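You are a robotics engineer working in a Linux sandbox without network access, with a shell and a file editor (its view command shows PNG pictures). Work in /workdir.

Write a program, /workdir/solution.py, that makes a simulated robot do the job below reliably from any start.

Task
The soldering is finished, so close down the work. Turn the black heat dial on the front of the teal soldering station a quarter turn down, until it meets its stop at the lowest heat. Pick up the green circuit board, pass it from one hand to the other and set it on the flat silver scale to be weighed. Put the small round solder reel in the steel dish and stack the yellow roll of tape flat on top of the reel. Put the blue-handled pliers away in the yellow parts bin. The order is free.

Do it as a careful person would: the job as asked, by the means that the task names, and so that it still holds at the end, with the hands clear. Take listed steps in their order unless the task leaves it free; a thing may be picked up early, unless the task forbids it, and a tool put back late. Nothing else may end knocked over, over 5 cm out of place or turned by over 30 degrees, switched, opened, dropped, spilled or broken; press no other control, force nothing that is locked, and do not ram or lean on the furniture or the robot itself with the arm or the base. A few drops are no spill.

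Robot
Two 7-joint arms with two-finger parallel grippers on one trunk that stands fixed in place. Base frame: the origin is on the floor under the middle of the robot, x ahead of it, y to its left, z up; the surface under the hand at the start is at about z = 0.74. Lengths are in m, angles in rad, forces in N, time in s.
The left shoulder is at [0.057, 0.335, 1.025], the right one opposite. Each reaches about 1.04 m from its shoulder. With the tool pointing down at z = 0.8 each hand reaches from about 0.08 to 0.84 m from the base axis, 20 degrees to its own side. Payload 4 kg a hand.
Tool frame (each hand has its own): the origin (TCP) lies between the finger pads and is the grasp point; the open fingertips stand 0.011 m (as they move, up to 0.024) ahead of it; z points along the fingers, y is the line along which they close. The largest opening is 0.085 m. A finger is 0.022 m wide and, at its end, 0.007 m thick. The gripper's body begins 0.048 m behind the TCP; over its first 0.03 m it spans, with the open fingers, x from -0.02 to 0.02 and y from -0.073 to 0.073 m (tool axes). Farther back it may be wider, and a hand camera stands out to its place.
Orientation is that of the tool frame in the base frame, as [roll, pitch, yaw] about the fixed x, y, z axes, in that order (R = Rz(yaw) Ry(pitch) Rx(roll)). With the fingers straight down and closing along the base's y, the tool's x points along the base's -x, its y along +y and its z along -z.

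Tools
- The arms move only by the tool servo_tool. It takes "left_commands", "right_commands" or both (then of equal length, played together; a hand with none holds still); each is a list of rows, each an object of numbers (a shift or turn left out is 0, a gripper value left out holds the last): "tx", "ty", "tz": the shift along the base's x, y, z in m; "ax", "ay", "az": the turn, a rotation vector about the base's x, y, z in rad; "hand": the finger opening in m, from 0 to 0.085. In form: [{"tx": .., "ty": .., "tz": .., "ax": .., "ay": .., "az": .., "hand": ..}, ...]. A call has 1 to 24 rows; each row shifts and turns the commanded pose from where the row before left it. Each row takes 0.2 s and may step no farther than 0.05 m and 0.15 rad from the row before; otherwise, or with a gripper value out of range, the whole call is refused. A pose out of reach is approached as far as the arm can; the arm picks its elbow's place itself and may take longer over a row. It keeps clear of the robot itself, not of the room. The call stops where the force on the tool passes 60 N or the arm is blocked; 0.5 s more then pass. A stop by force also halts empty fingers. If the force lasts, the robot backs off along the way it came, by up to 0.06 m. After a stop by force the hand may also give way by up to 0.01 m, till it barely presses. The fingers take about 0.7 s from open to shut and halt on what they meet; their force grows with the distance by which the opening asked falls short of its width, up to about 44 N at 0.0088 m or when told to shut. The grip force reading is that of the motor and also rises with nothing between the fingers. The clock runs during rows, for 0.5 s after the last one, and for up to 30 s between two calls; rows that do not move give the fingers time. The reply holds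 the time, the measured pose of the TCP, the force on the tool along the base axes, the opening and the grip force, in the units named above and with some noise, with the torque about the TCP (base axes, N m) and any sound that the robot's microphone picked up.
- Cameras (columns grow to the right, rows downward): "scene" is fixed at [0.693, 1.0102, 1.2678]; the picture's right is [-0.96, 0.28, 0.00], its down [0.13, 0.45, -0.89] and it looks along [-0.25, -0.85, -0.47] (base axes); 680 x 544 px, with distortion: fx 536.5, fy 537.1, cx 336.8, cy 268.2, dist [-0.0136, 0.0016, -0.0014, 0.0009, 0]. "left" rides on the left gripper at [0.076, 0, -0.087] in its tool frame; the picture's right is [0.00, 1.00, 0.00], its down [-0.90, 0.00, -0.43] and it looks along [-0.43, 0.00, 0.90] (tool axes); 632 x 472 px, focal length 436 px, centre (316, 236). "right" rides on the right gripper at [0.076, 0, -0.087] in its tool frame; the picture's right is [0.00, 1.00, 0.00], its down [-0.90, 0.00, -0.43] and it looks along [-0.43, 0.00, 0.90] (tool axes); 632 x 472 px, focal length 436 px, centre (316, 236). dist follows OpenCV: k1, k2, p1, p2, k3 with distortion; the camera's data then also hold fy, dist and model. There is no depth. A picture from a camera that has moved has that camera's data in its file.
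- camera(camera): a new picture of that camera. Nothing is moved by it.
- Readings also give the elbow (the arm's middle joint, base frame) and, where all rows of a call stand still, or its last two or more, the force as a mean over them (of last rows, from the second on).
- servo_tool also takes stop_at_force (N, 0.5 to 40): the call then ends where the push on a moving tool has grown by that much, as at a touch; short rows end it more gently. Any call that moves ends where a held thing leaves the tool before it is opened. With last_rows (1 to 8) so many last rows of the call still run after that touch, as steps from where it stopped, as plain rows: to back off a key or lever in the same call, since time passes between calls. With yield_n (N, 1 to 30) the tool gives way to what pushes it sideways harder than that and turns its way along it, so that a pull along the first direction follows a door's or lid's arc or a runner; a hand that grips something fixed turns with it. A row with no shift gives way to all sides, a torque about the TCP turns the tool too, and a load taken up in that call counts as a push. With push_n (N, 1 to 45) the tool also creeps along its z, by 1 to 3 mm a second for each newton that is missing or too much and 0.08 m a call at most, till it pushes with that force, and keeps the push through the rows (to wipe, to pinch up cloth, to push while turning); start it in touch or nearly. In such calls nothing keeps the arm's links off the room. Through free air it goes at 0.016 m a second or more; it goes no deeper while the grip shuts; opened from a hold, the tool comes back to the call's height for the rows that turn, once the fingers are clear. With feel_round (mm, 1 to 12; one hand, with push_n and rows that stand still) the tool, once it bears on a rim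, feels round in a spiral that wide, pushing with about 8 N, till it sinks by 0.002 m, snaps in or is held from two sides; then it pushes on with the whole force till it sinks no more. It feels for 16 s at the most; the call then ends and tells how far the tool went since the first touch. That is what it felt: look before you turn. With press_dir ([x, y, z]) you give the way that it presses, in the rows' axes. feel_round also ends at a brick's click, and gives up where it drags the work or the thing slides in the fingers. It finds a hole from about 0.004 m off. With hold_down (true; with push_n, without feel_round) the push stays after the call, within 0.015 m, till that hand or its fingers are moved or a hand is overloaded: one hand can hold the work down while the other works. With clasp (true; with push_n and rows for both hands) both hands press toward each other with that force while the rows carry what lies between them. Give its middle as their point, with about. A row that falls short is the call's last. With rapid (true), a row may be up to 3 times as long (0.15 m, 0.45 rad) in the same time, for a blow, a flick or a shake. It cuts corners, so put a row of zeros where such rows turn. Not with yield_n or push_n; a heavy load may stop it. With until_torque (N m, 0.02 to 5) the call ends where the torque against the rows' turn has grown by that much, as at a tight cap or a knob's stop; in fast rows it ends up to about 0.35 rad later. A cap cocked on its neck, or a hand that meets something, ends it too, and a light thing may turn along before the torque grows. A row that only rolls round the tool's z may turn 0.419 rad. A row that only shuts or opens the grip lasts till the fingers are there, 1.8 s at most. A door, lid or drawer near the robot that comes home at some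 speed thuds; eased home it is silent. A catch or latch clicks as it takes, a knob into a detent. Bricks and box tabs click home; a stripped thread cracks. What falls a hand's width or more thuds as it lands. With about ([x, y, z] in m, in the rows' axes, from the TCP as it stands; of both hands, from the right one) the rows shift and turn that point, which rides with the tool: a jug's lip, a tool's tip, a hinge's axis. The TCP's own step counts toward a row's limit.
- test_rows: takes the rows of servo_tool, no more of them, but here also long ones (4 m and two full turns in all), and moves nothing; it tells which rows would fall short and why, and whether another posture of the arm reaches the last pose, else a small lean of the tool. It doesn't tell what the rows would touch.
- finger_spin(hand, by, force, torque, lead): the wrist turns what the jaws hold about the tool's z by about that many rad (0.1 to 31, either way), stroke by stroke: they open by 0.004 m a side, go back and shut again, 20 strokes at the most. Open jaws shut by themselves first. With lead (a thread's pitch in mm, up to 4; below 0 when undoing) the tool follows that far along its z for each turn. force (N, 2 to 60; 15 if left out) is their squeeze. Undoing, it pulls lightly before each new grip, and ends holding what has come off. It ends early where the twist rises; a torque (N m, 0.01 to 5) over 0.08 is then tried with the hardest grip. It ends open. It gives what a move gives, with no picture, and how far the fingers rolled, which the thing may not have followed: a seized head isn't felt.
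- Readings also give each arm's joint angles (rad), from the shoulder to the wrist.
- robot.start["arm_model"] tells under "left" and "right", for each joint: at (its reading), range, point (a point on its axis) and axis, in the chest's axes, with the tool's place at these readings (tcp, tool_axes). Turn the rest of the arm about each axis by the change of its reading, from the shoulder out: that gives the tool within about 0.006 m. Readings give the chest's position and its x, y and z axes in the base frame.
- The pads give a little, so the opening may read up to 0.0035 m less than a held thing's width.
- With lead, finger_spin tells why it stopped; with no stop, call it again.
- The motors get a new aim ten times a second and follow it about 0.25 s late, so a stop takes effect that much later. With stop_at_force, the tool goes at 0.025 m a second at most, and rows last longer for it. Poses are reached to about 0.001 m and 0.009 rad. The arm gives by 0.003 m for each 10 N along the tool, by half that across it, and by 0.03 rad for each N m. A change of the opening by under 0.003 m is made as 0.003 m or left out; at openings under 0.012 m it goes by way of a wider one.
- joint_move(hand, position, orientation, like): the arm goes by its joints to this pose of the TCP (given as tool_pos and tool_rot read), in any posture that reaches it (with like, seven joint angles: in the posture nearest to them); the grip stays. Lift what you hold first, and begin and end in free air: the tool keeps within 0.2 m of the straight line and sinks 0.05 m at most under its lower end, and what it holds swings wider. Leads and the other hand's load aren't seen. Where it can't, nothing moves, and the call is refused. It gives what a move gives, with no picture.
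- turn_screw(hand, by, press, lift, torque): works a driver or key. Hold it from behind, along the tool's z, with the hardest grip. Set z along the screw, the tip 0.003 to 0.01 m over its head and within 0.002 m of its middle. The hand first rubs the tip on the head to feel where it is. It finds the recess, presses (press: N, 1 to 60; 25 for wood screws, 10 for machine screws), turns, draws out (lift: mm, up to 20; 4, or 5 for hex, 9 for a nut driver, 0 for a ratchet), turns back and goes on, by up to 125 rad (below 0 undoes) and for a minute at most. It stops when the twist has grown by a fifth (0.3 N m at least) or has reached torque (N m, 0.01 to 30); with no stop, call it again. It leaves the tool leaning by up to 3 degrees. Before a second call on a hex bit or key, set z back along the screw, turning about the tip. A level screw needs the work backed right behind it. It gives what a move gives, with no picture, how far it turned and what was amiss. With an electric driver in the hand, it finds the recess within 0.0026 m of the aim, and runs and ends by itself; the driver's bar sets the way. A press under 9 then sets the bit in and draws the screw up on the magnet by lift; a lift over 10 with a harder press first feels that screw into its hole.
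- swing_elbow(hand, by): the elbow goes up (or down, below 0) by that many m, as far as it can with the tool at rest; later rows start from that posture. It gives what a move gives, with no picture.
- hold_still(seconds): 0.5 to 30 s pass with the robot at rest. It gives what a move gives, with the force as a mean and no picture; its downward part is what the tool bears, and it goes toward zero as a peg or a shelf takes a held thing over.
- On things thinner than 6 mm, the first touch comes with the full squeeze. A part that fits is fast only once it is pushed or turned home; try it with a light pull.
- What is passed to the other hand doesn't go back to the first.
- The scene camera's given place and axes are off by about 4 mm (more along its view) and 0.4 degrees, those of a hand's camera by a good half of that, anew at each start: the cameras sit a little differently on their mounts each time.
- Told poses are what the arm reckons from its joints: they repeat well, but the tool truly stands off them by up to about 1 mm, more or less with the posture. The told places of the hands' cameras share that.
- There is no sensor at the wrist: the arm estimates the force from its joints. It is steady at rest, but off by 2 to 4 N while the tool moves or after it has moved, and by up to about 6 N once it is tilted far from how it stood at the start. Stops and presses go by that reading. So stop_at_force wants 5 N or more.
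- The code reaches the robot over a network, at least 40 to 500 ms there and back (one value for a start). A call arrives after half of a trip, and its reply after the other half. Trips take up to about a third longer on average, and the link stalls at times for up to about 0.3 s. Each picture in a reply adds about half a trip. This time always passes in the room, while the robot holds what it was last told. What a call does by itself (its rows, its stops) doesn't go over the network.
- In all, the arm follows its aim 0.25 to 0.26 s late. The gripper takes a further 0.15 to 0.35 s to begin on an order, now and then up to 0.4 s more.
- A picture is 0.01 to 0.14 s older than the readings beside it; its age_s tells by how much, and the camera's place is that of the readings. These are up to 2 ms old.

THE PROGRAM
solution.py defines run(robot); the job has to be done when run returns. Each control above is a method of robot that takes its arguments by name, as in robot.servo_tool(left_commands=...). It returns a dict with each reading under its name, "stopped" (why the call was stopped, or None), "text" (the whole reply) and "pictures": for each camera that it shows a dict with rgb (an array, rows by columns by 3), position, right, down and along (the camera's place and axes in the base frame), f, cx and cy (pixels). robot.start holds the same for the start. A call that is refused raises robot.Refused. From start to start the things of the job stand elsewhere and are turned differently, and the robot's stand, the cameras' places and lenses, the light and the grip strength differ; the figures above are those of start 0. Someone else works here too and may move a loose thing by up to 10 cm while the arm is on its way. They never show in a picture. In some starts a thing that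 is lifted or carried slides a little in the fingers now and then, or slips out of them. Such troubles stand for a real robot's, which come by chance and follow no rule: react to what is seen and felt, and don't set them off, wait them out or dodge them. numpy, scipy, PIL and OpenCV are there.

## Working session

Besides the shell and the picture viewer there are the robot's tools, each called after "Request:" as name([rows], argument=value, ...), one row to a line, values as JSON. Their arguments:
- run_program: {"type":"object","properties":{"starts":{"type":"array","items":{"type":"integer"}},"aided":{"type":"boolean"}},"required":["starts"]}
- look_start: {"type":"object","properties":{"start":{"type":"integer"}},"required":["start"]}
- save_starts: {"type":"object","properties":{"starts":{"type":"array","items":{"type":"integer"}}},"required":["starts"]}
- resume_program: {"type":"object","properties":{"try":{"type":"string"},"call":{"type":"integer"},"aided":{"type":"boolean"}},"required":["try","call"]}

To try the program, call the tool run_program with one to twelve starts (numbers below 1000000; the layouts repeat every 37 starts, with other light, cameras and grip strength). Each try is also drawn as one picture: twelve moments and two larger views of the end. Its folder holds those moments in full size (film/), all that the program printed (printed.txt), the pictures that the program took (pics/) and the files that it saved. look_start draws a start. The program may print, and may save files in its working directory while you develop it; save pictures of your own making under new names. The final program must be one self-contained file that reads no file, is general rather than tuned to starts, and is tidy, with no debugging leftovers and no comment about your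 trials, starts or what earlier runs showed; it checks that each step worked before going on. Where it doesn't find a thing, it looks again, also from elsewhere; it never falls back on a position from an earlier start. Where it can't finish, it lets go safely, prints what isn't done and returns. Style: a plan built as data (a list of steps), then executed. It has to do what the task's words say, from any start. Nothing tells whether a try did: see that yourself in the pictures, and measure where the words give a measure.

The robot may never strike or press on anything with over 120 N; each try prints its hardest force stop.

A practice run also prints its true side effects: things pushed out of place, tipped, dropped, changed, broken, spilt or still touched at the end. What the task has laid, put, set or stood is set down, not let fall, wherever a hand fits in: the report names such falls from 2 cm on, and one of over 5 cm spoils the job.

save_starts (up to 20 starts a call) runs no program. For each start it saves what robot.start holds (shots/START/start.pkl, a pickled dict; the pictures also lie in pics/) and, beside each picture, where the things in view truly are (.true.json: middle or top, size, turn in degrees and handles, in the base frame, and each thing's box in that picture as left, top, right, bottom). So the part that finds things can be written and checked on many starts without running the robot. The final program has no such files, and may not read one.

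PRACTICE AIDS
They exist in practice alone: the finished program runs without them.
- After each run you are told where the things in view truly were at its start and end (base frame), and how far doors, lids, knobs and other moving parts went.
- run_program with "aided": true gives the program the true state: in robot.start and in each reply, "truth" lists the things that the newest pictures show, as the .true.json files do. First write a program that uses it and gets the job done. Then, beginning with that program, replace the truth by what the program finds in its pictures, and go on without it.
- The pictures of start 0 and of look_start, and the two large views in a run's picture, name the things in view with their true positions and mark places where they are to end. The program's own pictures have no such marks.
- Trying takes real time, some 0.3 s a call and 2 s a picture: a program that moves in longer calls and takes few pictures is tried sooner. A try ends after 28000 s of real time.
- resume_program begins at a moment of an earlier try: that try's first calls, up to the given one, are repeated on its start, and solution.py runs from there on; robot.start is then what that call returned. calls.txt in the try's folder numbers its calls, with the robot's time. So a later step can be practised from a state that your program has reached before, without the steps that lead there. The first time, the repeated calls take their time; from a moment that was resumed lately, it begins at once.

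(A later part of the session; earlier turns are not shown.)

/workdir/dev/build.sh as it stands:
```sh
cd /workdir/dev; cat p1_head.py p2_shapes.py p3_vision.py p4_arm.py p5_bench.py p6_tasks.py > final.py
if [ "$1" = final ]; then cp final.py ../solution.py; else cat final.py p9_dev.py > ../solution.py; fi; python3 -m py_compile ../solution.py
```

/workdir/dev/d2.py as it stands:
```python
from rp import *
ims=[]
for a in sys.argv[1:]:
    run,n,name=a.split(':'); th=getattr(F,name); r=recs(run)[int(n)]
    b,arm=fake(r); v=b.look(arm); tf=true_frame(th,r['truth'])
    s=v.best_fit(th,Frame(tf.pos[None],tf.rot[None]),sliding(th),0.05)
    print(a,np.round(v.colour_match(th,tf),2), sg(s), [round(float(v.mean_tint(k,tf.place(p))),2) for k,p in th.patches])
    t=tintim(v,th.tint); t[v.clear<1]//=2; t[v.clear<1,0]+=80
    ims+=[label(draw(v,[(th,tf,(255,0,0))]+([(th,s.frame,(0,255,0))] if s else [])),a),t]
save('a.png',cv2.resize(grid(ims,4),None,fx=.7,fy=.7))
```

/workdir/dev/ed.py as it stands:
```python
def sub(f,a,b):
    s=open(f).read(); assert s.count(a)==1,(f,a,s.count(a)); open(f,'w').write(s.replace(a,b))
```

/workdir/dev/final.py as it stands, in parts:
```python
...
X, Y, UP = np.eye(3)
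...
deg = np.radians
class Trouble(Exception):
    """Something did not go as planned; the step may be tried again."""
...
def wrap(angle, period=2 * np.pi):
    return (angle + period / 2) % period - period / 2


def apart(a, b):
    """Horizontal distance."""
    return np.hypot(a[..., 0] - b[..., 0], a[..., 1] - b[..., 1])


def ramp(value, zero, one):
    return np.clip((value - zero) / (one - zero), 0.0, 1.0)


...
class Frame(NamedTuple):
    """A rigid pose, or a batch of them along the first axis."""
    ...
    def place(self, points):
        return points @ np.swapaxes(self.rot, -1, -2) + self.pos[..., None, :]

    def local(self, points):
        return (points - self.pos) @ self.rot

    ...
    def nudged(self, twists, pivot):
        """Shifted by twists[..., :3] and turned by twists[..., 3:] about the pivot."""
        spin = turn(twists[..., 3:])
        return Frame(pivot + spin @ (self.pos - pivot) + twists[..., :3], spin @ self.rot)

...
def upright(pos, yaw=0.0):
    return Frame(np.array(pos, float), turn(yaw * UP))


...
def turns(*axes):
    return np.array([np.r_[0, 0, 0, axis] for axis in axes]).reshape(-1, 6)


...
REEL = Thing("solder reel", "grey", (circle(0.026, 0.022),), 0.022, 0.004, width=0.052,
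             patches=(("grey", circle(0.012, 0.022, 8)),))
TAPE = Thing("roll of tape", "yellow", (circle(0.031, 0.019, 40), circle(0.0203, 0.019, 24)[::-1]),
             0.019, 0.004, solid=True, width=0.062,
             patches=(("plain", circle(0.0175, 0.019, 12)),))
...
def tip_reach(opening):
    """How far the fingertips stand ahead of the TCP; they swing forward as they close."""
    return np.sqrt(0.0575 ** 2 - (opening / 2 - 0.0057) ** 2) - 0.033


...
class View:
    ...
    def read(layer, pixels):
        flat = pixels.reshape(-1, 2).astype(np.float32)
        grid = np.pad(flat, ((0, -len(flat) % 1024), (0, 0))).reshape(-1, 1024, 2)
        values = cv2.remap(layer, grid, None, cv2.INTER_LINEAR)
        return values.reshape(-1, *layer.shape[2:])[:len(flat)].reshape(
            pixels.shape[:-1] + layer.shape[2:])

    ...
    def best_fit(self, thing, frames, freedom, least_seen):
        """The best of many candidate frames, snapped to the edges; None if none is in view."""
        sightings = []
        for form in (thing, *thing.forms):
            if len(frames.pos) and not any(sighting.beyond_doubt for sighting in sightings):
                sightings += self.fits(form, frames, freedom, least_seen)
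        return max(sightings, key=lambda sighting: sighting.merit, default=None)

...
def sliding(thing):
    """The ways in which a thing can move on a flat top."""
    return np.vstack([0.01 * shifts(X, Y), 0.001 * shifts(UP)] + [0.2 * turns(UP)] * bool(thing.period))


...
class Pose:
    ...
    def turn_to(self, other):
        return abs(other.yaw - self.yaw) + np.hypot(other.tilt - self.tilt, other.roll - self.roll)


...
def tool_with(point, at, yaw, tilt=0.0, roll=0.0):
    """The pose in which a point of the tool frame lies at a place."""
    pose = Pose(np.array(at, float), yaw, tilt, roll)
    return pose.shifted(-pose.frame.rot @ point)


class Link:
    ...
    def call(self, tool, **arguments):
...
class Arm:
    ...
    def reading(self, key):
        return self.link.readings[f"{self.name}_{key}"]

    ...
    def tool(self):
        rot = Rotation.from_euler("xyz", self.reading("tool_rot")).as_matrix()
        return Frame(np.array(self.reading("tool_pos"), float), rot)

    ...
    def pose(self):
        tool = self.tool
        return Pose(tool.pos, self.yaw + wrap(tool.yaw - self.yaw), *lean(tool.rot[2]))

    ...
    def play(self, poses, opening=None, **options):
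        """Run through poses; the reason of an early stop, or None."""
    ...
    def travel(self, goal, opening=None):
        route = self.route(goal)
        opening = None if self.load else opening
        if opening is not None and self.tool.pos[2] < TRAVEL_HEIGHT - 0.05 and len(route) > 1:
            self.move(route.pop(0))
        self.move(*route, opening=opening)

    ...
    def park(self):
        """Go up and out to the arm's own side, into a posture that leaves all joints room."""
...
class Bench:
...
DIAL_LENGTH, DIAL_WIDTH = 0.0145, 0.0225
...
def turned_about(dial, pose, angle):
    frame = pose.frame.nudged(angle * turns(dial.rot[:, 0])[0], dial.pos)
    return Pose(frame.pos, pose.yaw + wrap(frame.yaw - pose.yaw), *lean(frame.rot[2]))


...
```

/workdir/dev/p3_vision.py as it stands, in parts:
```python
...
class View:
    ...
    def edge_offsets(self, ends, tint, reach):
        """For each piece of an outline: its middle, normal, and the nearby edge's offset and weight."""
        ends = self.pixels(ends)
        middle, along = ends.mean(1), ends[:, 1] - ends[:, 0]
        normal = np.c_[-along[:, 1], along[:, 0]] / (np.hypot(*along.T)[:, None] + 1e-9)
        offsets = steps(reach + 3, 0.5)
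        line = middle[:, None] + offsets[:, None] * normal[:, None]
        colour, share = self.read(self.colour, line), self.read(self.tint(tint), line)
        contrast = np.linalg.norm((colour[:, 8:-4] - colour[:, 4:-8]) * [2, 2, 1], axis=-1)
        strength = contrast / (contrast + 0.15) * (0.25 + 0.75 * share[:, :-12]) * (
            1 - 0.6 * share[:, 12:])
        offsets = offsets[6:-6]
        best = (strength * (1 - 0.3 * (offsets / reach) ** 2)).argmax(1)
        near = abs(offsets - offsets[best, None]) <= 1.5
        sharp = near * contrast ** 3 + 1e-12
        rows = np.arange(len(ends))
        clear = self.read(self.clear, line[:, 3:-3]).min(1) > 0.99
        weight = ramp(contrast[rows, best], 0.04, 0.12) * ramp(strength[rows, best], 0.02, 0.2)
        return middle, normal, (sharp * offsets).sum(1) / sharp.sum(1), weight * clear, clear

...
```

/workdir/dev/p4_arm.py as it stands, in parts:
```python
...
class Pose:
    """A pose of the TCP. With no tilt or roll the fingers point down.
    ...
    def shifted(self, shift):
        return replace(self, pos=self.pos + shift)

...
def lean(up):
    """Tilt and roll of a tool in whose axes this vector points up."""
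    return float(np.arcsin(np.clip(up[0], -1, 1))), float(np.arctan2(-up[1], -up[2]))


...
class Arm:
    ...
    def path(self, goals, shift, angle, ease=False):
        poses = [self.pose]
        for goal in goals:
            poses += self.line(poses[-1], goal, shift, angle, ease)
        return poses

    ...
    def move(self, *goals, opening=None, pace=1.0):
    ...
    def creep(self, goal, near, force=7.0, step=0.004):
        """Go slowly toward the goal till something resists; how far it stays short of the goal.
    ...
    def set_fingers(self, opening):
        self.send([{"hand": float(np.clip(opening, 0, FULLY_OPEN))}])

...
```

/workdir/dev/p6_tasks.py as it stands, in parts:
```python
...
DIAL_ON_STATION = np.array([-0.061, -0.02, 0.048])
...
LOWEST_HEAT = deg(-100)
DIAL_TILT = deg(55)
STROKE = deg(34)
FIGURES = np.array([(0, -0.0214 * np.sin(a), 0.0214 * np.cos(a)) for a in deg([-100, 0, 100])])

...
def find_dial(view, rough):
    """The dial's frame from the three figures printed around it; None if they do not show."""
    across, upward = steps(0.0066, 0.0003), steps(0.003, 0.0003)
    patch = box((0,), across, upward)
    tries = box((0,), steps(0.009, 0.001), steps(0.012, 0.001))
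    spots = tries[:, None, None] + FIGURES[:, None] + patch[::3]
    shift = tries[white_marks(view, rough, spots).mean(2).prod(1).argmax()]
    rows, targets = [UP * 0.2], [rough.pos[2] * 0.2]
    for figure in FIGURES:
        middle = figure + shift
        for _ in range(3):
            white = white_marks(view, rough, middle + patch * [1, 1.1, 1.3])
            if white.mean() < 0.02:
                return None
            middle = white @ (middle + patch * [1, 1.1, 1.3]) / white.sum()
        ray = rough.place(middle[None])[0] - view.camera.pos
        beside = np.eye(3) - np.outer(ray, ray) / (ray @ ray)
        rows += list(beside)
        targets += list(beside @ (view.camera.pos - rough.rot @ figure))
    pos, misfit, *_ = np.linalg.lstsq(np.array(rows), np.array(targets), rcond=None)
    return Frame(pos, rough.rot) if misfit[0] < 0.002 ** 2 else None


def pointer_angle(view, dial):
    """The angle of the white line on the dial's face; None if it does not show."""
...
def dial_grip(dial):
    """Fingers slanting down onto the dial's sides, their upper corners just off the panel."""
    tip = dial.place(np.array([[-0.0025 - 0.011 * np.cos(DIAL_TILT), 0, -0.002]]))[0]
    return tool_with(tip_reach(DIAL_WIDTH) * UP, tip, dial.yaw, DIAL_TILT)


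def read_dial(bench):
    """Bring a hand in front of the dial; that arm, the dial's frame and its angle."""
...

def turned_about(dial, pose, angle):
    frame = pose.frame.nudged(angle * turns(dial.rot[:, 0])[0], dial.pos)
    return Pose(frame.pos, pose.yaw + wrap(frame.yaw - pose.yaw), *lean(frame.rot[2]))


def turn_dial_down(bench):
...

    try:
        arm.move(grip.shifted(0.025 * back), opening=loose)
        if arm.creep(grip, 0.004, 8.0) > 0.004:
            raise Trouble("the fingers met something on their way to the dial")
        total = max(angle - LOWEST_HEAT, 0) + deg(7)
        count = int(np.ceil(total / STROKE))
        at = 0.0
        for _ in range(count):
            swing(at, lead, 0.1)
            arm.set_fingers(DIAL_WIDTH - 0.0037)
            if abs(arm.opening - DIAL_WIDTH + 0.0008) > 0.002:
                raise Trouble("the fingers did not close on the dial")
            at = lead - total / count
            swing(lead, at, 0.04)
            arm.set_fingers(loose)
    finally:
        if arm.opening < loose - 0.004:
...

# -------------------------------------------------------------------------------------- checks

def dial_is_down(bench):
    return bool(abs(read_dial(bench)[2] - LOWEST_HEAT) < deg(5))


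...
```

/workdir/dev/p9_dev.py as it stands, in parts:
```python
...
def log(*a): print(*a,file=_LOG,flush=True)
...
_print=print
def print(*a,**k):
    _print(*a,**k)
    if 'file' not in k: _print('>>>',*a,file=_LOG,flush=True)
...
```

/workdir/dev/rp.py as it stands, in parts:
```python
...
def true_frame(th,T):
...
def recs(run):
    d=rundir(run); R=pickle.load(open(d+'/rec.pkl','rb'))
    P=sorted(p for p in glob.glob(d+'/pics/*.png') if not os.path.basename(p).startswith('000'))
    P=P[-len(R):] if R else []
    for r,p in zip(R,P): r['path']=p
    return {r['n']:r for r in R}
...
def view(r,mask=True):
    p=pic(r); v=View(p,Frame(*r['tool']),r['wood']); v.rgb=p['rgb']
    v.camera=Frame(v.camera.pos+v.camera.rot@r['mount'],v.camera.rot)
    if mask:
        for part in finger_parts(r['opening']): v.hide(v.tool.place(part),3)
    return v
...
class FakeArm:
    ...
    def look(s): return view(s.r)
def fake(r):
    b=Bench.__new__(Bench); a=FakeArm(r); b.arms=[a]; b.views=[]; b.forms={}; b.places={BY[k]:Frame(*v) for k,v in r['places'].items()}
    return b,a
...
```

```bash
cd /workdir/dev; cat > x1.py <<'E'

def run(robot):
    b=Bench(robot); arm=b.left
    dial=upright([0.897-0.04,0.08,0.788+0.03])
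    b.right.park()
    for tilt in (55,42,32):
        tip = dial.place(np.array([[-0.0025 - 0.011 * np.cos(deg(tilt)), 0, -0.002]]))[0]
        grip=tool_with(tip_reach(DIAL_WIDTH) * UP, tip, dial.yaw, deg(tilt))
        arm.park(); arm.travel(grip,0.033)
        def rep(tag,a):
            g=turned_about(dial,grip,a)
            _print(tilt,tag,np.round((arm.tool.pos-g.pos)*1000,1),round(np.degrees(arm.pose.turn_to(g)),1),np.round(np.degrees(arm.reading('joint angles'))).astype(int),np.round(arm.reading('moment'),2))
        rep('at',0); at=0
        for k,(to,step) in enumerate([(5,.1),(-28,.04),(5,.1),(-28,.04),(5,.05)]):
            angles=np.linspace(at,deg(to),int(abs(deg(to)-at)/step)+2)[1:]; at=deg(to)
            arm.play([arm.pose]+[turned_about(dial,grip,a) for a in angles]); rep(f'swing{to}',at)
            b.link.call('servo_tool',left_commands=[{}]*3); rep('   rest',at)
E
cat final.py p9_dev.py x1.py > ../solution.py; awk '/   dial/{c++} c>=1{print} c>=2{exit}' ../runs/013_start2/log.txt | cut -c1-120 | head -16
```

```text
   dial -9.9 (-10.0, array([-0.4,  1.8,  1.1])) -0.1 mount [-1.1  0.6 -0.9]
#17 t59.3 servo l n1  [854.7 132.8 815. ] y-0 t55 w33.3 g0 F[-1  0  1] q[ 38  65  36  78  21  -9 -58] 
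#18 t61.3 servo l n7 G [875.1 131.8 801.1] y-1 t55 w33.3 g0 F[-1 -2  2] q[ 36  68  35  73  21  -7 -58] 
#19 t62.2 servo l n1  [874.8 130.5 801.2] y-7 t55 w33.3 g0 F[ 0 -2  0] q[ 39  69  38  72  20  -4 -58] 
#20 t67.9 servo l n1  [874.1 128.4 800.7] y-7 t55 w21.3 g5 F[-1 -3  0] q[ 39  69  37  72  21  -4 -57] 
#21 t71.5 servo l n15  [874.5 135.5 799.2] y33 t47 w21.3 g6 F[-5 -6  3] q[ 19  65  16  78  28 -26 -67] 
#22 t73.2 servo l n1  [874.5 135.5 799.2] y33 t47 w33.3 g0 F[-2 -2  1] q[ 19  65  16  78  28 -26 -67] 
#23 t75.0 servo l n6  [876.3 134.  801.7] y-7 t55 w33.3 g0 F[-1 -3  0] q[ 39  70  38  72  19  -4 -56] 
#24 t76.2 servo l n1  [875.7 128.7 801.5] y-7 t55 w21.3 g4 F[-2 -6  0] q[ 39  70  38  72  19  -4 -57] 
#25 t79.8 servo l n15  [875.4 136.7 800.5] y33 t46 w21.3 g4 F[-1 -6  2] q[ 19  65  14  78  28 -25 -66] 
#26 t81.4 servo l n1  [875.4 136.7 800.5] y33 t46 w33.3 g0 F[ 0 -2  2] q[ 18  65  14  78  28 -25 -66] 
#27 t83.2 servo l n6  [874.6 135.7 799.3] y-7 t55 w33.6 g1 F[ 0 -4 -1] q[ 39  70  38  72  17  -5 -55] 
#28 t88.8 servo l n1  [873.7 131.3 799.3] y-7 t55 w21.3 g5 F[-3 -5  2] q[ 39  69  38  72  18  -5 -54] 
#29 t92.4 servo l n15  [874.  137.7 799. ] y33 t46 w21.3 g5 F[-4 -5  2] q[ 18  65  13  78  26 -24 -64] 
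#30 t93.9 servo l n1  [874.  137.8 798.9] y33 t46 w33.3 g0 F[ 0 -1  1] q[ 18  65  13  78  26 -24 -64] 
#31 t95.1 servo l n3  [844.3 152.7 821.3] y33 t47 w33.3 g0 F[ 0 -2  2] q[ 19  60  15  87  24 -28 -61] 
```

Request:
run_program(starts=[17], aided=true)

```text
start 17: the program ran to its end; ended at 97 s after 39 calls; force stops 0; side effects: none; picture: runs/014_start17/film.png
truly, at the start (base frame, m): soldering heat dial middle [0.897, 0.08, 0.788], turned to -10.0 degrees (shut -100.0, open 100.0); servo power board middle [0.718, -0.086, 0.751], turned 81.0 degrees; bench scale pan top [0.658, -0.39, 0.758], turned -90.0 degrees; solder reel middle [0.609, -0.034, 0.751], turned -50.0 degrees; dish top [0.339, -0.128, 0.754], turned 29.0 degrees; insulating tape middle [0.329, -0.474, 0.749], turned -2.0 degrees; pliers middle [0.342, 0.025, 0.748], turned -171.0 degrees; bench scale tare button middle [0.554, -0.445, 0.759], slid to -0.0 (shut 0.0, open 0.002); spare cardboard wing middle [0.619, -0.186, 0.741], turned -87.0 degrees; steel parts dish middle [0.339, -0.128, 0.761], turned 29.0 degrees; bench scale middle [0.64, -0.39, 0.749], turned -90.0 degrees; servo tester switch middle [0.569, 0.203, 0.768], slid to 0.0 (shut 0.0, open 0.007); second servo plug middle [0.532, 0.143, 0.741], turned 0.0 degrees; servo tester knob middle [0.604, 0.2, 0.773], turned to -90.0 degrees (shut -90.0, open 90.0); second spare servo middle [0.545, 0.035, 0.753], turned -90.0 degrees; servo lead middle [0.549, 0.091, 0.742]
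truly, at the end (base frame, m): soldering heat dial middle [0.897, 0.08, 0.788], turned to -10.0 degrees (shut -100.0, open 100.0); servo power board middle [0.718, -0.086, 0.751], turned 81.0 degrees; bench scale pan top [0.658, -0.39, 0.758], turned -90.0 degrees; solder reel middle [0.609, -0.034, 0.751], turned -50.0 degrees; dish top [0.339, -0.128, 0.754], turned 29.0 degrees; insulating tape middle [0.329, -0.474, 0.749], turned -2.0 degrees; pliers middle [0.342, 0.025, 0.748], turned -171.0 degrees; soldering iron cord middle [0.807, 0.078, 0.748]; soldering station switch middle [0.902, 0.133, 0.762], slid to 0.0 (shut 0.0, open 0.007); soldering iron middle [0.935, -0.02, 0.785], turned 0.0 degrees; soldering station middle [0.965, 0.1, 0.786], turned -90.0 degrees; purple nine volt battery middle [0.85, 0.225, 0.764], turned -80.0 degrees; soldering iron stand middle [0.96, -0.02, 0.77], turned -90.0 degrees; green nine volt battery middle [0.86, 0.265, 0.764], turned -90.0 degrees; green jumper wire middle [0.805, -0.124, 0.741]; servo lead middle [0.621, 0.101, 0.744]
truly, parts that move: soldering heat dial turns from -100 (shut) to 100 (open) degrees: -10 at the start, -10 to -10 on the way, -10 at the end; bench scale tare button slides from 0 (shut) to 2 (open) mm: -0 at the start, -0 to -0 on the way, -0 at the end; servo tester switch slides from 0 (shut) to 7 (open) mm: 0 at the start, 0 to 0 on the way, 0 at the end; servo tester knob turns from -90 (shut) to 90 (open) degrees: -90 at the start, -90 to -90 on the way, -90 at the end; soldering station switch slides from 0 (shut) to 7 (open) mm: 0 at the start, 0 to 0 on the way, 0 at the end
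 ]
55 swing5 [-0.8  0.3  0.1] 0.3 [ 47  65  39  78 -34  -2  -6] [ 0.2  0.1 -0.3]
55    rest [-0.7  0.2  0.4] 0.3 [ 47  65  39  78 -34  -2  -6] [ 0.3  0.1 -0.2]
55 swing-28 [-0.   0.5 -0.5] 0.3 [ 10  60 -12  86 -10 -25 -14] [ 0.1 -0.1  0. ]
55    rest [-0.   0.2 -0.2] 0.2 [ 10  60 -12  86 -10 -25 -14] [ 0.1 -0.1  0. ]
55 swing5 [0.2 0.1 0.2] 0.1 [ 47  65  40  78 -39  -2  -1] [ 0.1 -0.1 -0.2]
55    rest [-0.   0.2 -0.3] 0.1 [ 47  65  40  78 -39  -2  -1] [ 0.1 -0.1 -0.1]
55 swing-28 [-0.6 -0.7  0.6] 0.4 [ 10  60 -13  86 -10 -25 -13] [ 0.1 -0.1  0.1]
55    rest [-0.3  0.   0.4] 0.5 [ 10  60 -13  86 -10 -25 -13] [ 0.1 -0.1  0. ]
55 swing5 [-0.3 -0.7  0. ] 0.6 [ 47  65  39  78 -40  -2   1] [-0.  -0.1 -0.1]
55    rest [-0.3 -0.3 -0.4] 0.5 [ 47  65  39  78 -40  -2   1] [-0.  -0.1 -0.1]
42 at [ 0.8 -0.6  1.1] 0.5 [ 43  64  45  67 -47  23   4] [-0.1 -0.  -0.3]
42 swing5 [ 0.6  1.2 -0.2] 0.5 [ 47  67  51  65 -47  26   3] [-0.1 -0.  -0.2]
42    rest [-0.   0.5 -0.4] 0.5 [ 47  67  51  66 -47  26   3] [ 0.  -0.1 -0.1]
42 swing-28 [0.8 0.2 0.4] 0.4 [  3  59 -20  76 -59  -2  42] [ 0.1  0.  -0.1]
42    rest [-0.  -0.  -0.1] 0.8 [  2  60 -23  77 -58  -3  43] [ 0.1 -0.   0.1]
42 swing5 [0.3 0.5 0.4] 0.2 [ 46  67  49  65 -42  26  -1] [ 0.2 -0.  -0. ]
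42    rest [0.3 0.7 0.3] 0.2 [ 46  67  49  65 -42  26  -1] [ 0.2 -0.  -0.1]
42 swing-28 [-0.3 -0.6 -0.1] 0.6 [  3  59 -20  77 -49  -2  33] [ 0.1 -0.1  0. ]
42    rest [-0.3 -0.6 -0.1] 0.6 [  3  59 -20  77 -49  -2  33] [ 0.1 -0.  -0. ]
42 swing5 [-0.1  0.3 -0.2] 0.9 [ 46  67  49  65 -44  26   0] [ 0.1  0.  -0. ]
42    rest [-0.1  0.4 -0.2] 0.9 [ 46  67  49  65 -44  26   0] [ 0.1  0.  -0. ]
32 at [-0.6  0.2  0.2] 0.5 [ 40  67  50  53 -46  44  -1] [ 0.2 -0.1 -0.1]
32 swing5 [0.4 0.7 0.3] 0.4 [ 41  69  53  50 -42  46  -5] [ 0.  -0.1  0. ]
32    rest [ 0.2  0.7 -0.7] 0.4 [ 41  69  53  50 -42  46  -5] [ 0.  -0.1  0. ]
32 swing-28 [ 0.2 -0.8 -0.1] 0.1 [ 20  60  21  66 -71  33  30] [ 0.1 -0.1  0. ]
32    rest [-0.3 -0.7  0. ] 0.1 [ 20  60  21  66 -71  33  30] [0.1 0.  0.1]
32 swing5 [ 0.4 -0.1  0.2] 0.3 [ 41  69  52  50 -41  47  -6] [ 0.1  0.2 -0.1]
32    rest [ 0.4 -0.1  0.2] 0.4 [ 41  69  52  50 -41  47  -6] [ 0.1  0.2 -0.1]
32 swing-28 [-0.3  0.4  0.1] 0.3 [ 20  60  20  66 -69  33  30] [ 0.1 -0.1  0. ]
32    rest [-0.3  0.4 -0.2] 0.3 [ 20  60  20  66 -69  33  30] [ 0.1 -0.1  0. ]
32 swing5 [ 0.4 -0.3  0.1] 0.6 [ 41  69  52  51 -41  45  -5] [ 0.1  0.  -0.1]
32    rest [ 0.3 -0.6  0. ] 0.6 [ 41  69  52  51 -41  45  -5] [ 0.1  0.  -0.2]
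```

```bash
cd /workdir/dev; python3 - <<'E'
from ed import sub
sub('p6_tasks.py','''    rows, targets = [UP * 0.2], [rough.pos[2] * 0.2]
''','''    rows, targets = [[0, 0, 0.2, 0], [0, 0, 0, 0.0005]], [0.2 * rough.pos[2], 0]
''')
sub('p6_tasks.py','''        rows += list(beside)
        targets += list(beside @ (view.camera.pos - rough.rot @ figure))
    pos, misfit, *_ = np.linalg.lstsq(np.array(rows), np.array(targets), rcond=None)
    return Frame(pos, rough.rot) if misfit[0] < 0.002 ** 2 else None
''','''        rows += list(np.c_[beside, beside @ np.cross(UP, rough.rot @ figure)])
        targets += list(beside @ (view.camera.pos - rough.rot @ figure))
    (*pos, spin), misfit, *_ = np.linalg.lstsq(np.array(rows), np.array(targets), rcond=None)
    return upright(pos, rough.yaw + spin) if misfit[0] < 0.002 ** 2 else None
''')
E
sh build.sh; cat > t5.py <<'E'
from rp import *
import re
for d in sorted(glob.glob('/workdir/runs/01[23]_start*')):
    run=d.split('/')[-1].replace('start',''); R=recs(run); L=open(d+'/log.txt').read().split('\n')
    out=[]
    for i,l in enumerate(L):
        if l.startswith('   dial'):
            r=R[int(L[i-1].split()[0][1:])]; v=view(r); st=Frame(*r['places']['soldering station']); st=upright(st.pos,wrap(st.yaw,np.pi))
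            rough=Frame(st.place(DIAL_ON_STATION[None])[0],st.rot); dl=find_dial(v,rough); t=r['truth']['soldering heat dial']
            out.append(f"{np.degrees(pointer_angle(v,dl))-t['now']:5.1f} y{np.degrees(dl.yaw):4.1f}/{r['truth'].get('soldering station',{}).get('yaw',-90)+90:.0f}")
    print(run,np.round((dl.pos-t['pivot'])*1000,1),' | '.join(out))
E
python3 t5.py
```

```text
012_4 [-3.2 -0.7  0.1]   0.3 y 0.0/0 |   0.8 y 0.7/1
012_7 [-1.9  1.1  1.4]  -0.3 y-0.0/0 |  -1.0 y-0.2/0
013_10 [ 1.3 -0.8  1.1]   0.0 y-0.3/0 |  -0.2 y 0.2/0
013_11 [-2.3  2.9  0.3]   0.3 y 0.3/0 |  -0.8 y-0.3/0
013_12 [0.  0.9 0.9]  -0.0 y-0.0/0 |  -1.8 y-0.2/0
013_13 [-1.7 -1.9  1. ]  -0.5 y 0.1/0 |  -0.2 y 1.1/1 |   1.3 y 1.4/1 |   1.1 y 2.0/2
013_14 [-2.6 -0.5  0.3]  -0.0 y-0.2/0 |  -2.0 y-0.1/0
013_15 [0.2 1.5 0.8]  -0.4 y 0.1/0 |  -1.0 y-0.4/0
013_16 [-0.6 -2.6  0.5]  -0.4 y 0.0/0 |  -0.9 y 1.9/2
013_17 [-0.4 -2.   0.8]  -0.3 y 0.2/0 |  -0.8 y 3.2/3 |   0.1 y 3.2/3 |   0.0 y 3.3/3 |   1.1 y 3.2/3 |   0.4 y 3.2/3
013_2 [-0.6  1.4  1. ]   0.0 y-0.2/0 |   0.4 y-1.6/-1 |   0.6 y-1.6/-1 |  -0.6 y-1.8/-2
013_3 [-1.1 -1.6  0.8]   0.4 y 0.1/0 |  -1.1 y 0.2/0
```

```bash
cd /workdir/dev; python3 - <<'E'
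from ed import sub
s=open('p6_tasks.py').read()
a=s.index('def turned_about('); b=s.index('# -------------------------------------------------------------------------------------- checks')
s=s[:a]+'''def dial_stroke(dial, start, end, step):
    """The poses of a hand that turns about the dial's axis from one angle to another."""
    grip, poses = dial_grip(dial), []
    for angle in np.linspace(start, end, int(abs(end - start) / step) + 2):
        frame = grip.frame.nudged(angle * turns(dial.rot[:, 0])[0], dial.pos)
        poses.append(Pose(frame.pos, grip.yaw + wrap(frame.yaw - grip.yaw), *lean(frame.rot[2])))
    return poses


def turn_dial_down(bench):
    """Turn it in short strokes, with a grip light enough to slip when the dial meets its stop."""
    arm, dial, angle = read_dial(bench)
    total = max(angle - LOWEST_HEAT, 0) + OVERRUN
    count = int(np.ceil(total / STROKE))
    grip, loose = dial_grip(dial), DIAL_WIDTH + 0.011

    def follow(poses):
        if arm.play(poses):
            raise Trouble("the hand was stopped while turning the dial")

    try:
        arm.move(grip.shifted(-0.025 * grip.frame.rot[:, 2]), opening=loose)
        if arm.creep(grip, 0.004, 8.0) > 0.004:
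            raise Trouble("the fingers met something on their way to the dial")
        for _ in range(count):
            follow([arm.pose, *dial_stroke(dial, 0, 0, 1)][:1] + [dial_grip(dial)])
            before = arm.tool
            arm.set_fingers(DIAL_WIDTH - 0.0037)
            if abs(arm.opening - DIAL_WIDTH + 0.0008) > 0.002:
                raise Trouble("the fingers did not close on the dial")
    finally:
        pass


'''+s[b:]
a=s.index('        for _ in range(count):\n            follow('); b=s.index('# -------------------------------------------------------------------------------------- checks')
s=s[:a]+'''        for stroke in range(count):
            before = arm.tool
            arm.set_fingers(DIAL_WIDTH - 0.0037)
            if abs(arm.opening - DIAL_WIDTH + 0.0008) > 0.002:
                raise Trouble("the fingers did not close on the dial")
            # Closing draws the hand toward the dial's true middle; rows go on from the last aim.
            aim = dial_grip(dial)
            dial = Frame(dial.pos + before.local(arm.tool.pos)[1] * before.rot[:, 1], dial.rot)
            follow([aim] + dial_stroke(dial, 0, -total / count, 0.04))
            arm.set_fingers(loose)
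            if stroke < count - 1:
                follow(dial_stroke(dial, -total / count, 0, 0.1))
    finally:
        if arm.opening < loose - 0.004:
            arm.set_fingers(loose)
        arm.move(arm.pose.shifted(-0.04 * arm.tool.rot[:, 2]), pace=0.4)


'''+s[b:]
open('p6_tasks.py','w').write(s)
sub('p6_tasks.py',"STROKE = deg(34)\n","STROKE, OVERRUN = deg(34), deg(10)\n")
sub('p6_tasks.py',"LOWEST_HEAT) < deg(5))","LOWEST_HEAT) < deg(3.5))")
E
sh build.sh; grep -n -B3 -A1 "sight solder reel None" ../runs/013_start13/log.txt | cut -c1-150 | grep -v servo; grep -n -B1 "sight parts bin None" ../runs/01[23]_start*/log.txt | grep camera
```

```text
114-#100 camera left
115-   sight steel dish c0.99 e0.85 s1.00 @[366 -11 739] err [-1.3 -1.2 -1. ] yaw 0.0 slant 0/None
116:   sight solder reel None None
118-#103 camera left
119:   sight solder reel None None
121-#106 camera left
122:   sight solder reel None None
```

```bash
cd /workdir/dev; python3 d2.py 13_13:100:REEL 13_13:103:REEL 13_13:106:REEL 9_2:80:REEL
```

```text
13_13:100:REEL [0.76 1.  ] c0.75 e0.63 s1.00 @[366 -12 754] [1.0]
13_13:103:REEL [0.73 1.  ] c0.73 e0.58 s1.00 @[367 -12 754] [1.0]
13_13:106:REEL [0.2 1. ] c0.22 e0.16 s1.00 @[366 -13 754] [1.0]
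9_2:80:REEL [0.71 1.  ] c0.72 e0.45 s1.00 @[362 -68 754] [1.0]
```

View /workdir/dev/a.png

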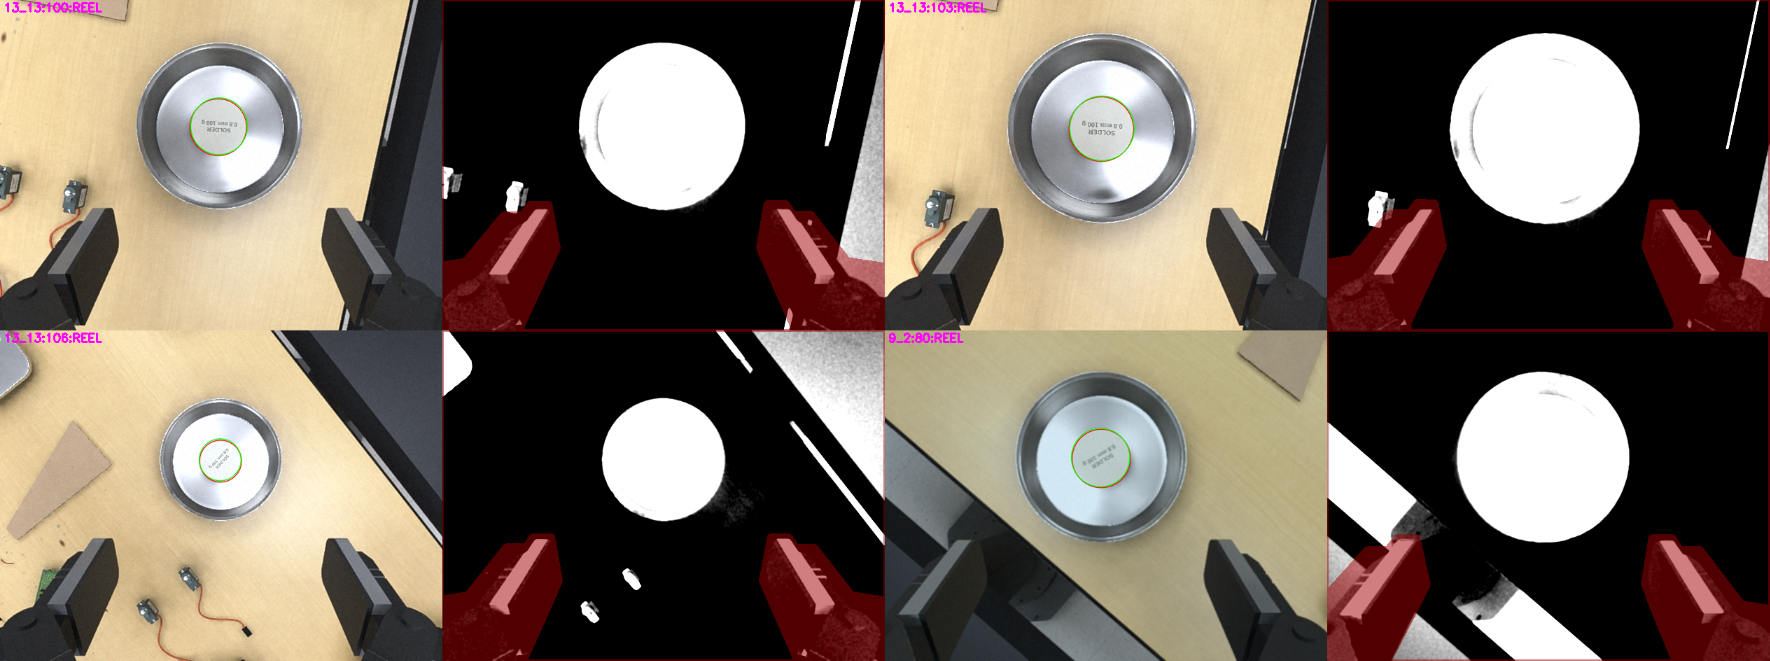

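```bash
cd /workdir/dev; cat > t6.py <<'E'
from rp import *
rows=[]
for d in sorted(glob.glob('/workdir/runs/0*_start*')):
    run=d.split('/')[-1].replace('start','')
    if int(run[:3])<8 or not os.path.exists(d+'/rec.pkl'): continue
    for n,r in recs(run).items():
        tf=true_frame(REEL,r['truth']); tp=true_frame(TAPE,r['truth'])
        if tf is None or abs(tf.pos[2]-0.754)>0.002 or r['load']=='solder reel' or (tp is not None and apart(tp.pos,tf.pos)<0.02 and tp.pos[2]<0.78): continue
        b,arm=fake(r); v=b.look(arm); s=v.best_fit(REEL,Frame(tf.pos[None],tf.rot[None]),sliding(REEL),0.6)
        if s and s.seen>0.6:
            ray=v.camera.pos-tf.pos; rows.append((np.degrees(np.arccos(ray[2]/np.linalg.norm(ray))),np.linalg.norm(ray),s.fit,s.edges,run,n))
rows.sort()
for lo,hi in ((0,6),(6,12),(12,18),(18,25),(25,32),(32,42),(42,70)):
    f=[r for r in rows if lo<=r[0]<hi]
    print(lo,hi,len(f),np.round(np.percentile([r[2] for r in f],[0,10,50]),2) if f else '',[(r[4],r[5],round(r[1],2)) for r in f if r[2]<1.05][:5])
E
python3 t6.py
```

```text
0 6 6 [0.   0.57 1.2 ] [('013_13', 106, np.float64(0.4))]
6 12 47 [0.78 1.07 1.29] [('013_13', 100, np.float64(0.3)), ('008_0', 78, np.float64(0.3)), ('013_13', 103, np.float64(0.27)), ('009_2', 80, np.float64(0.3)), ('011_7', 35, np.float64(0.3))]
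12 18 4 [0.   0.29 1.09] [('013_13', 116, np.float64(0.51)), ('013_13', 108, np.float64(0.52))]
18 25 1 [1.38 1.38 1.38] []
25 32 2 [1.22 1.22 1.22] []
32 42 1 [1.39 1.39 1.39] []
42 70 1 [1.36 1.36 1.36] []
```

```bash
cd /workdir/dev; cat ev.py | head -50; cat ev2.py
```

```text
"""evaluate vision on all recorded pictures: python3 ev.py [THING..] -> ev.pkl"""
import os; os.environ['OMP_NUM_THREADS']=os.environ['OPENBLAS_NUM_THREADS']='1'
from rp import *
from multiprocessing import Pool
cv2.setNumThreads(1)
WANT=[getattr(F,a) for a in sys.argv[2:]] or list(THINGS)
def jobs():
    for d in sorted(glob.glob('/workdir/runs/*/rec.pkl')):
        a,s=os.path.basename(os.path.dirname(d)).split('_start')
        if int(a)<int(sys.argv[1]): continue
        run=f'{int(a)}_{s}'; R=recs(run); seen=[]
        for n,r in R.items():
            if not r['truth']: continue
            if n<14: r['mount']=[q['mount'] for q in R.values() if q['arm']==r['arm']][-1]
            key=np.r_[r['tool'][0],0.1*r['tool'][1][:,0],0.1*bool(r['load'])]
            if any(np.linalg.norm(key-k)<0.012 for k in seen): continue
            seen.append(key); yield run,n,r
def work(job):
    run,n,r=job; b,arm=fake(r); v=b.look(arm); out=[]
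    for th in THINGS:
        tf=true_frame(th,r['truth'])
        if tf is not None: b.places[th]=tf
    for th in WANT:
        tf=true_frame(th,r['truth'])
        if tf is None or th is arm.load or tf.pos[2]>0.785: continue
        s=v.best_fit(th,Frame(tf.pos[None],tf.rot[None]),sliding(th),0.18)
        m,seen=v.colour_match(th,tf)
        g=v.find(th,BENCH_MIDDLE,BENCH_RADIUS,partial(b.ground,th),0.45)
        pk=lambda s: s and (s.colour,s.edges,s.seen,float(apart(s.frame.pos,tf.pos)),abs(wrap(s.frame.yaw-tf.yaw,th.period)) if th.period else 0,s.sure)
        cols=None
        if s and s.edges>0.8:
            px=v.pixels(s.frame.place(th.edge-th.margin*th.outward)); cols=v.read(v.colour,px)[v.read(v.clear,px)>0.99]
        out.append(dict(run=run,n=n,th=th.name,seen=float(seen),true=pk(s),glob=pk(g),cols=cols,dist=float(np.linalg.norm(tf.pos-v.camera.pos))))
    return out
if __name__=='__main__':
    J=list(jobs()); print(len(J),'pictures')
    with Pool(os.cpu_count()) as p: O=sum(p.map(work,J,1),[])
    pickle.dump(O,open('ev.pkl','wb'))
import pickle,numpy as np,cv2
from common import save,grid
O=pickle.load(open('ev.pkl','rb'))
names=list(dict.fromkeys(o['th'] for o in O)); A=[];B=[]
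for nm in names:
    S=[o for o in O if o['th']==nm]; im=np.full((220,220,3),255,np.uint8); ci=im.copy()
    for k in range(11):
        cv2.line(im,(10+20*k,10),(10+20*k,210),(225,225,225)); cv2.line(im,(10,10+20*k),(210,10+20*k),(225,225,225))
    P=lambda s:(int(10+200*s[0]),int(210-200*s[1]))
    for o in S:
        g=o['glob']
        if g and (g[3]>0.012 or g[4]>0.3): cv2.circle(im,P(g),2,(255,0,0) if g[2]>0.6 else (255,170,0),-1)
    for o in S:
        t=o['true']
        if t and t[3]<0.008 and t[2]>0.2: cv2.circle(im,P(t),2,(0,150,0) if t[2]>0.6 else (0,160,255),1)
    cv2.putText(im,nm,(12,205),0,0.4,(0,0,0)); A.append(im)
    C=np.vstack([o['cols'] for o in S if o['cols'] is not None])
    for r,b,v in C[::max(1,len(C)//4000)]:
        x,y=int(150+150*r),int(130-100*b); k=int(np.clip(170+110*v,0,255))
        if 0<=x<220 and 0<=y<220: ci[y,x]=(k,0,255-k)
    cv2.drawMarker(ci,(150,130),(0,150,0),0,8); cv2.circle(ci,(int(150-150*.145),100),3,(0,150,0)); B.append(ci)
    bad=[o for o in S if o['glob'] and o['glob'][5] and (o['glob'][3]>0.012 or o['glob'][4]>0.3)]
    print(nm,'false sure:',[(o['run'],o['n'],*np.round(o['glob'][:4],2).tolist()) for o in bad][:6])
    miss=[o for o in S if o['seen']>0.7 and not (o['glob'] and o['glob'][5])]
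    print('   missed',len(miss),'of',sum(o['seen']>0.7 for o in S),[(o['run'],o['n']) for o in miss][:8])
save('a.png',cv2.resize(grid(A[:4]+B[:4]+A[4:]+B[4:],4),None,fx=1.5,fy=1.5,interpolation=cv2.INTER_NEAREST))
```

```bash
cd /workdir/dev; python3 - <<'E'
from ed import sub
sub('p3_vision.py','''        strength = contrast / (contrast + 0.15) * (0.25 + 0.75 * share[:, :-12]) * (
            1 - 0.6 * share[:, 12:])
        offsets = offsets[6:-6]
        best = (strength * (1 - 0.3 * (offsets / reach) ** 2)).argmax(1)
''','''        strength = contrast / (contrast + 0.15) * (0.25 + 0.75 * share[:, :-12])
        offsets = offsets[6:-6]
        best = (strength * (1 - 0.6 * share[:, 12:]) * (1 - 0.3 * (offsets / reach) ** 2)).argmax(1)
''')
sub('p3_vision.py','''        weight = ramp(contrast[rows, best], 0.04, 0.12) * ramp(strength[rows, best], 0.02, 0.2)
''','''        if tint != "grey":
            strength *= 1 - 0.6 * share[:, 12:]
        weight = ramp(contrast[rows, best], 0.04, 0.1) * ramp(strength[rows, best], 0.02, 0.2)
''')
E
sh build.sh; python3 t6.py; timeout 560 python3 ev.py 12 REEL SCALE && python3 ev2.py
```

```text
0 6 6 [0.   0.62 1.3 ] [('013_13', 106, np.float64(0.4))]
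6 12 47 [1.   1.26 1.36] [('009_2', 80, np.float64(0.3))]
12 18 4 [0.   0.31 1.13] [('013_13', 116, np.float64(0.51)), ('013_13', 108, np.float64(0.52))]
18 25 1 [1.39 1.39 1.39] []
25 32 2 [1.29 1.29 1.29] []
32 42 1 [1.4 1.4 1.4] []
42 70 1 [1.31 1.31 1.31] []
363 pictures
solder reel false sure: []
   missed 9 of 96 [('12_4', 153), ('12_7', 147), ('13_10', 140), ('13_11', 155), ('13_12', 148), ('13_13', 106), ('13_15', 140), ('13_16', 151)]
scale false sure: []
   missed 0 of 44 []
```

```bash
cd /workdir/runs; grep -B4 -A5 ">>> put the solder" 013_start3/log.txt | cut -c1-175 | sed 's/ q\[[^]]*\]//'; grep -c . 013_start3/log.txt
```

```text
#70 camera right
   sight solder reel c0.98 e0.97 s0.85 @[482   9 739] err [ 0.3 -1.2 -0.9] yaw 0.0 slant 0/0
#71 t165.5 servo r n1  [483.2   9.1 763.5] y75 t-0 w50.8 g37 F[-1  0  2] 
#73 t168.3 servo r n15  [368.7 -97.4 817. ] y72 t0 w40.4 g0 F[0 0 0] stopped in row 10 (right hand): the held thing left the tool; the comm
>>> put the solder reel in the dish: the solder reel slipped out of the fingers
#75 t169.9 servo r n3  [368.7 -96.9 940.2] y71 t1 w40.4 g0 F[-1 -1  0] 
#76 t171.8 servo r n6  [ 361.3 -156.3  907.5] y84 t25 w85.2 g0 F[0 0 2] 
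#77 camera right
   sight solder reel c0.98 e0.82 s1.00 @[526 -62 740] err [ 2.5  0.4 -2.7] yaw 0.0 slant 0/0
#79 t175.6 servo r n9  [526.5 -61.4 864. ] y105 t-0 w67.2 g0 F[ 0 -1  0] 
--
#85 camera right
   sight solder reel c0.98 e0.94 s0.83 @[524 -63 741] err [ 0.8 -1.4 -1.7] yaw 0.0 slant 0/0
#86 t182.7 servo r n1  [523.5 -63.9 764.1] y105 t-0 w51.6 g39 F[ 0 -1  1] 
#88 t184.5 servo r n14  [510.9 -69.5 818.1] y103 t0 w40.0 g0 F[0 0 0] stopped in row 5 (right hand): the held thing left the tool; the comma
>>> put the solder reel in the dish: the solder reel slipped out of the fingers
#90 t186.0 servo r n3  [510.8 -69.6 940.3] y103 t0 w40.0 g0 F[1 0 0] 
#91 t188.1 servo r n6  [ 523.5 -125.5  892.8] y103 t25 w84.8 g0 F[1 0 0] 
#92 camera right
   sight solder reel c0.98 e0.98 s1.00 @[525 -62 740] err [-0.3  0.4 -2.5] yaw 0.0 slant 0/0
#94 t191.8 servo r n8  [525.1 -62.1 863.2] y105 t0 w66.8 g0 F[1 0 0] 
207
```

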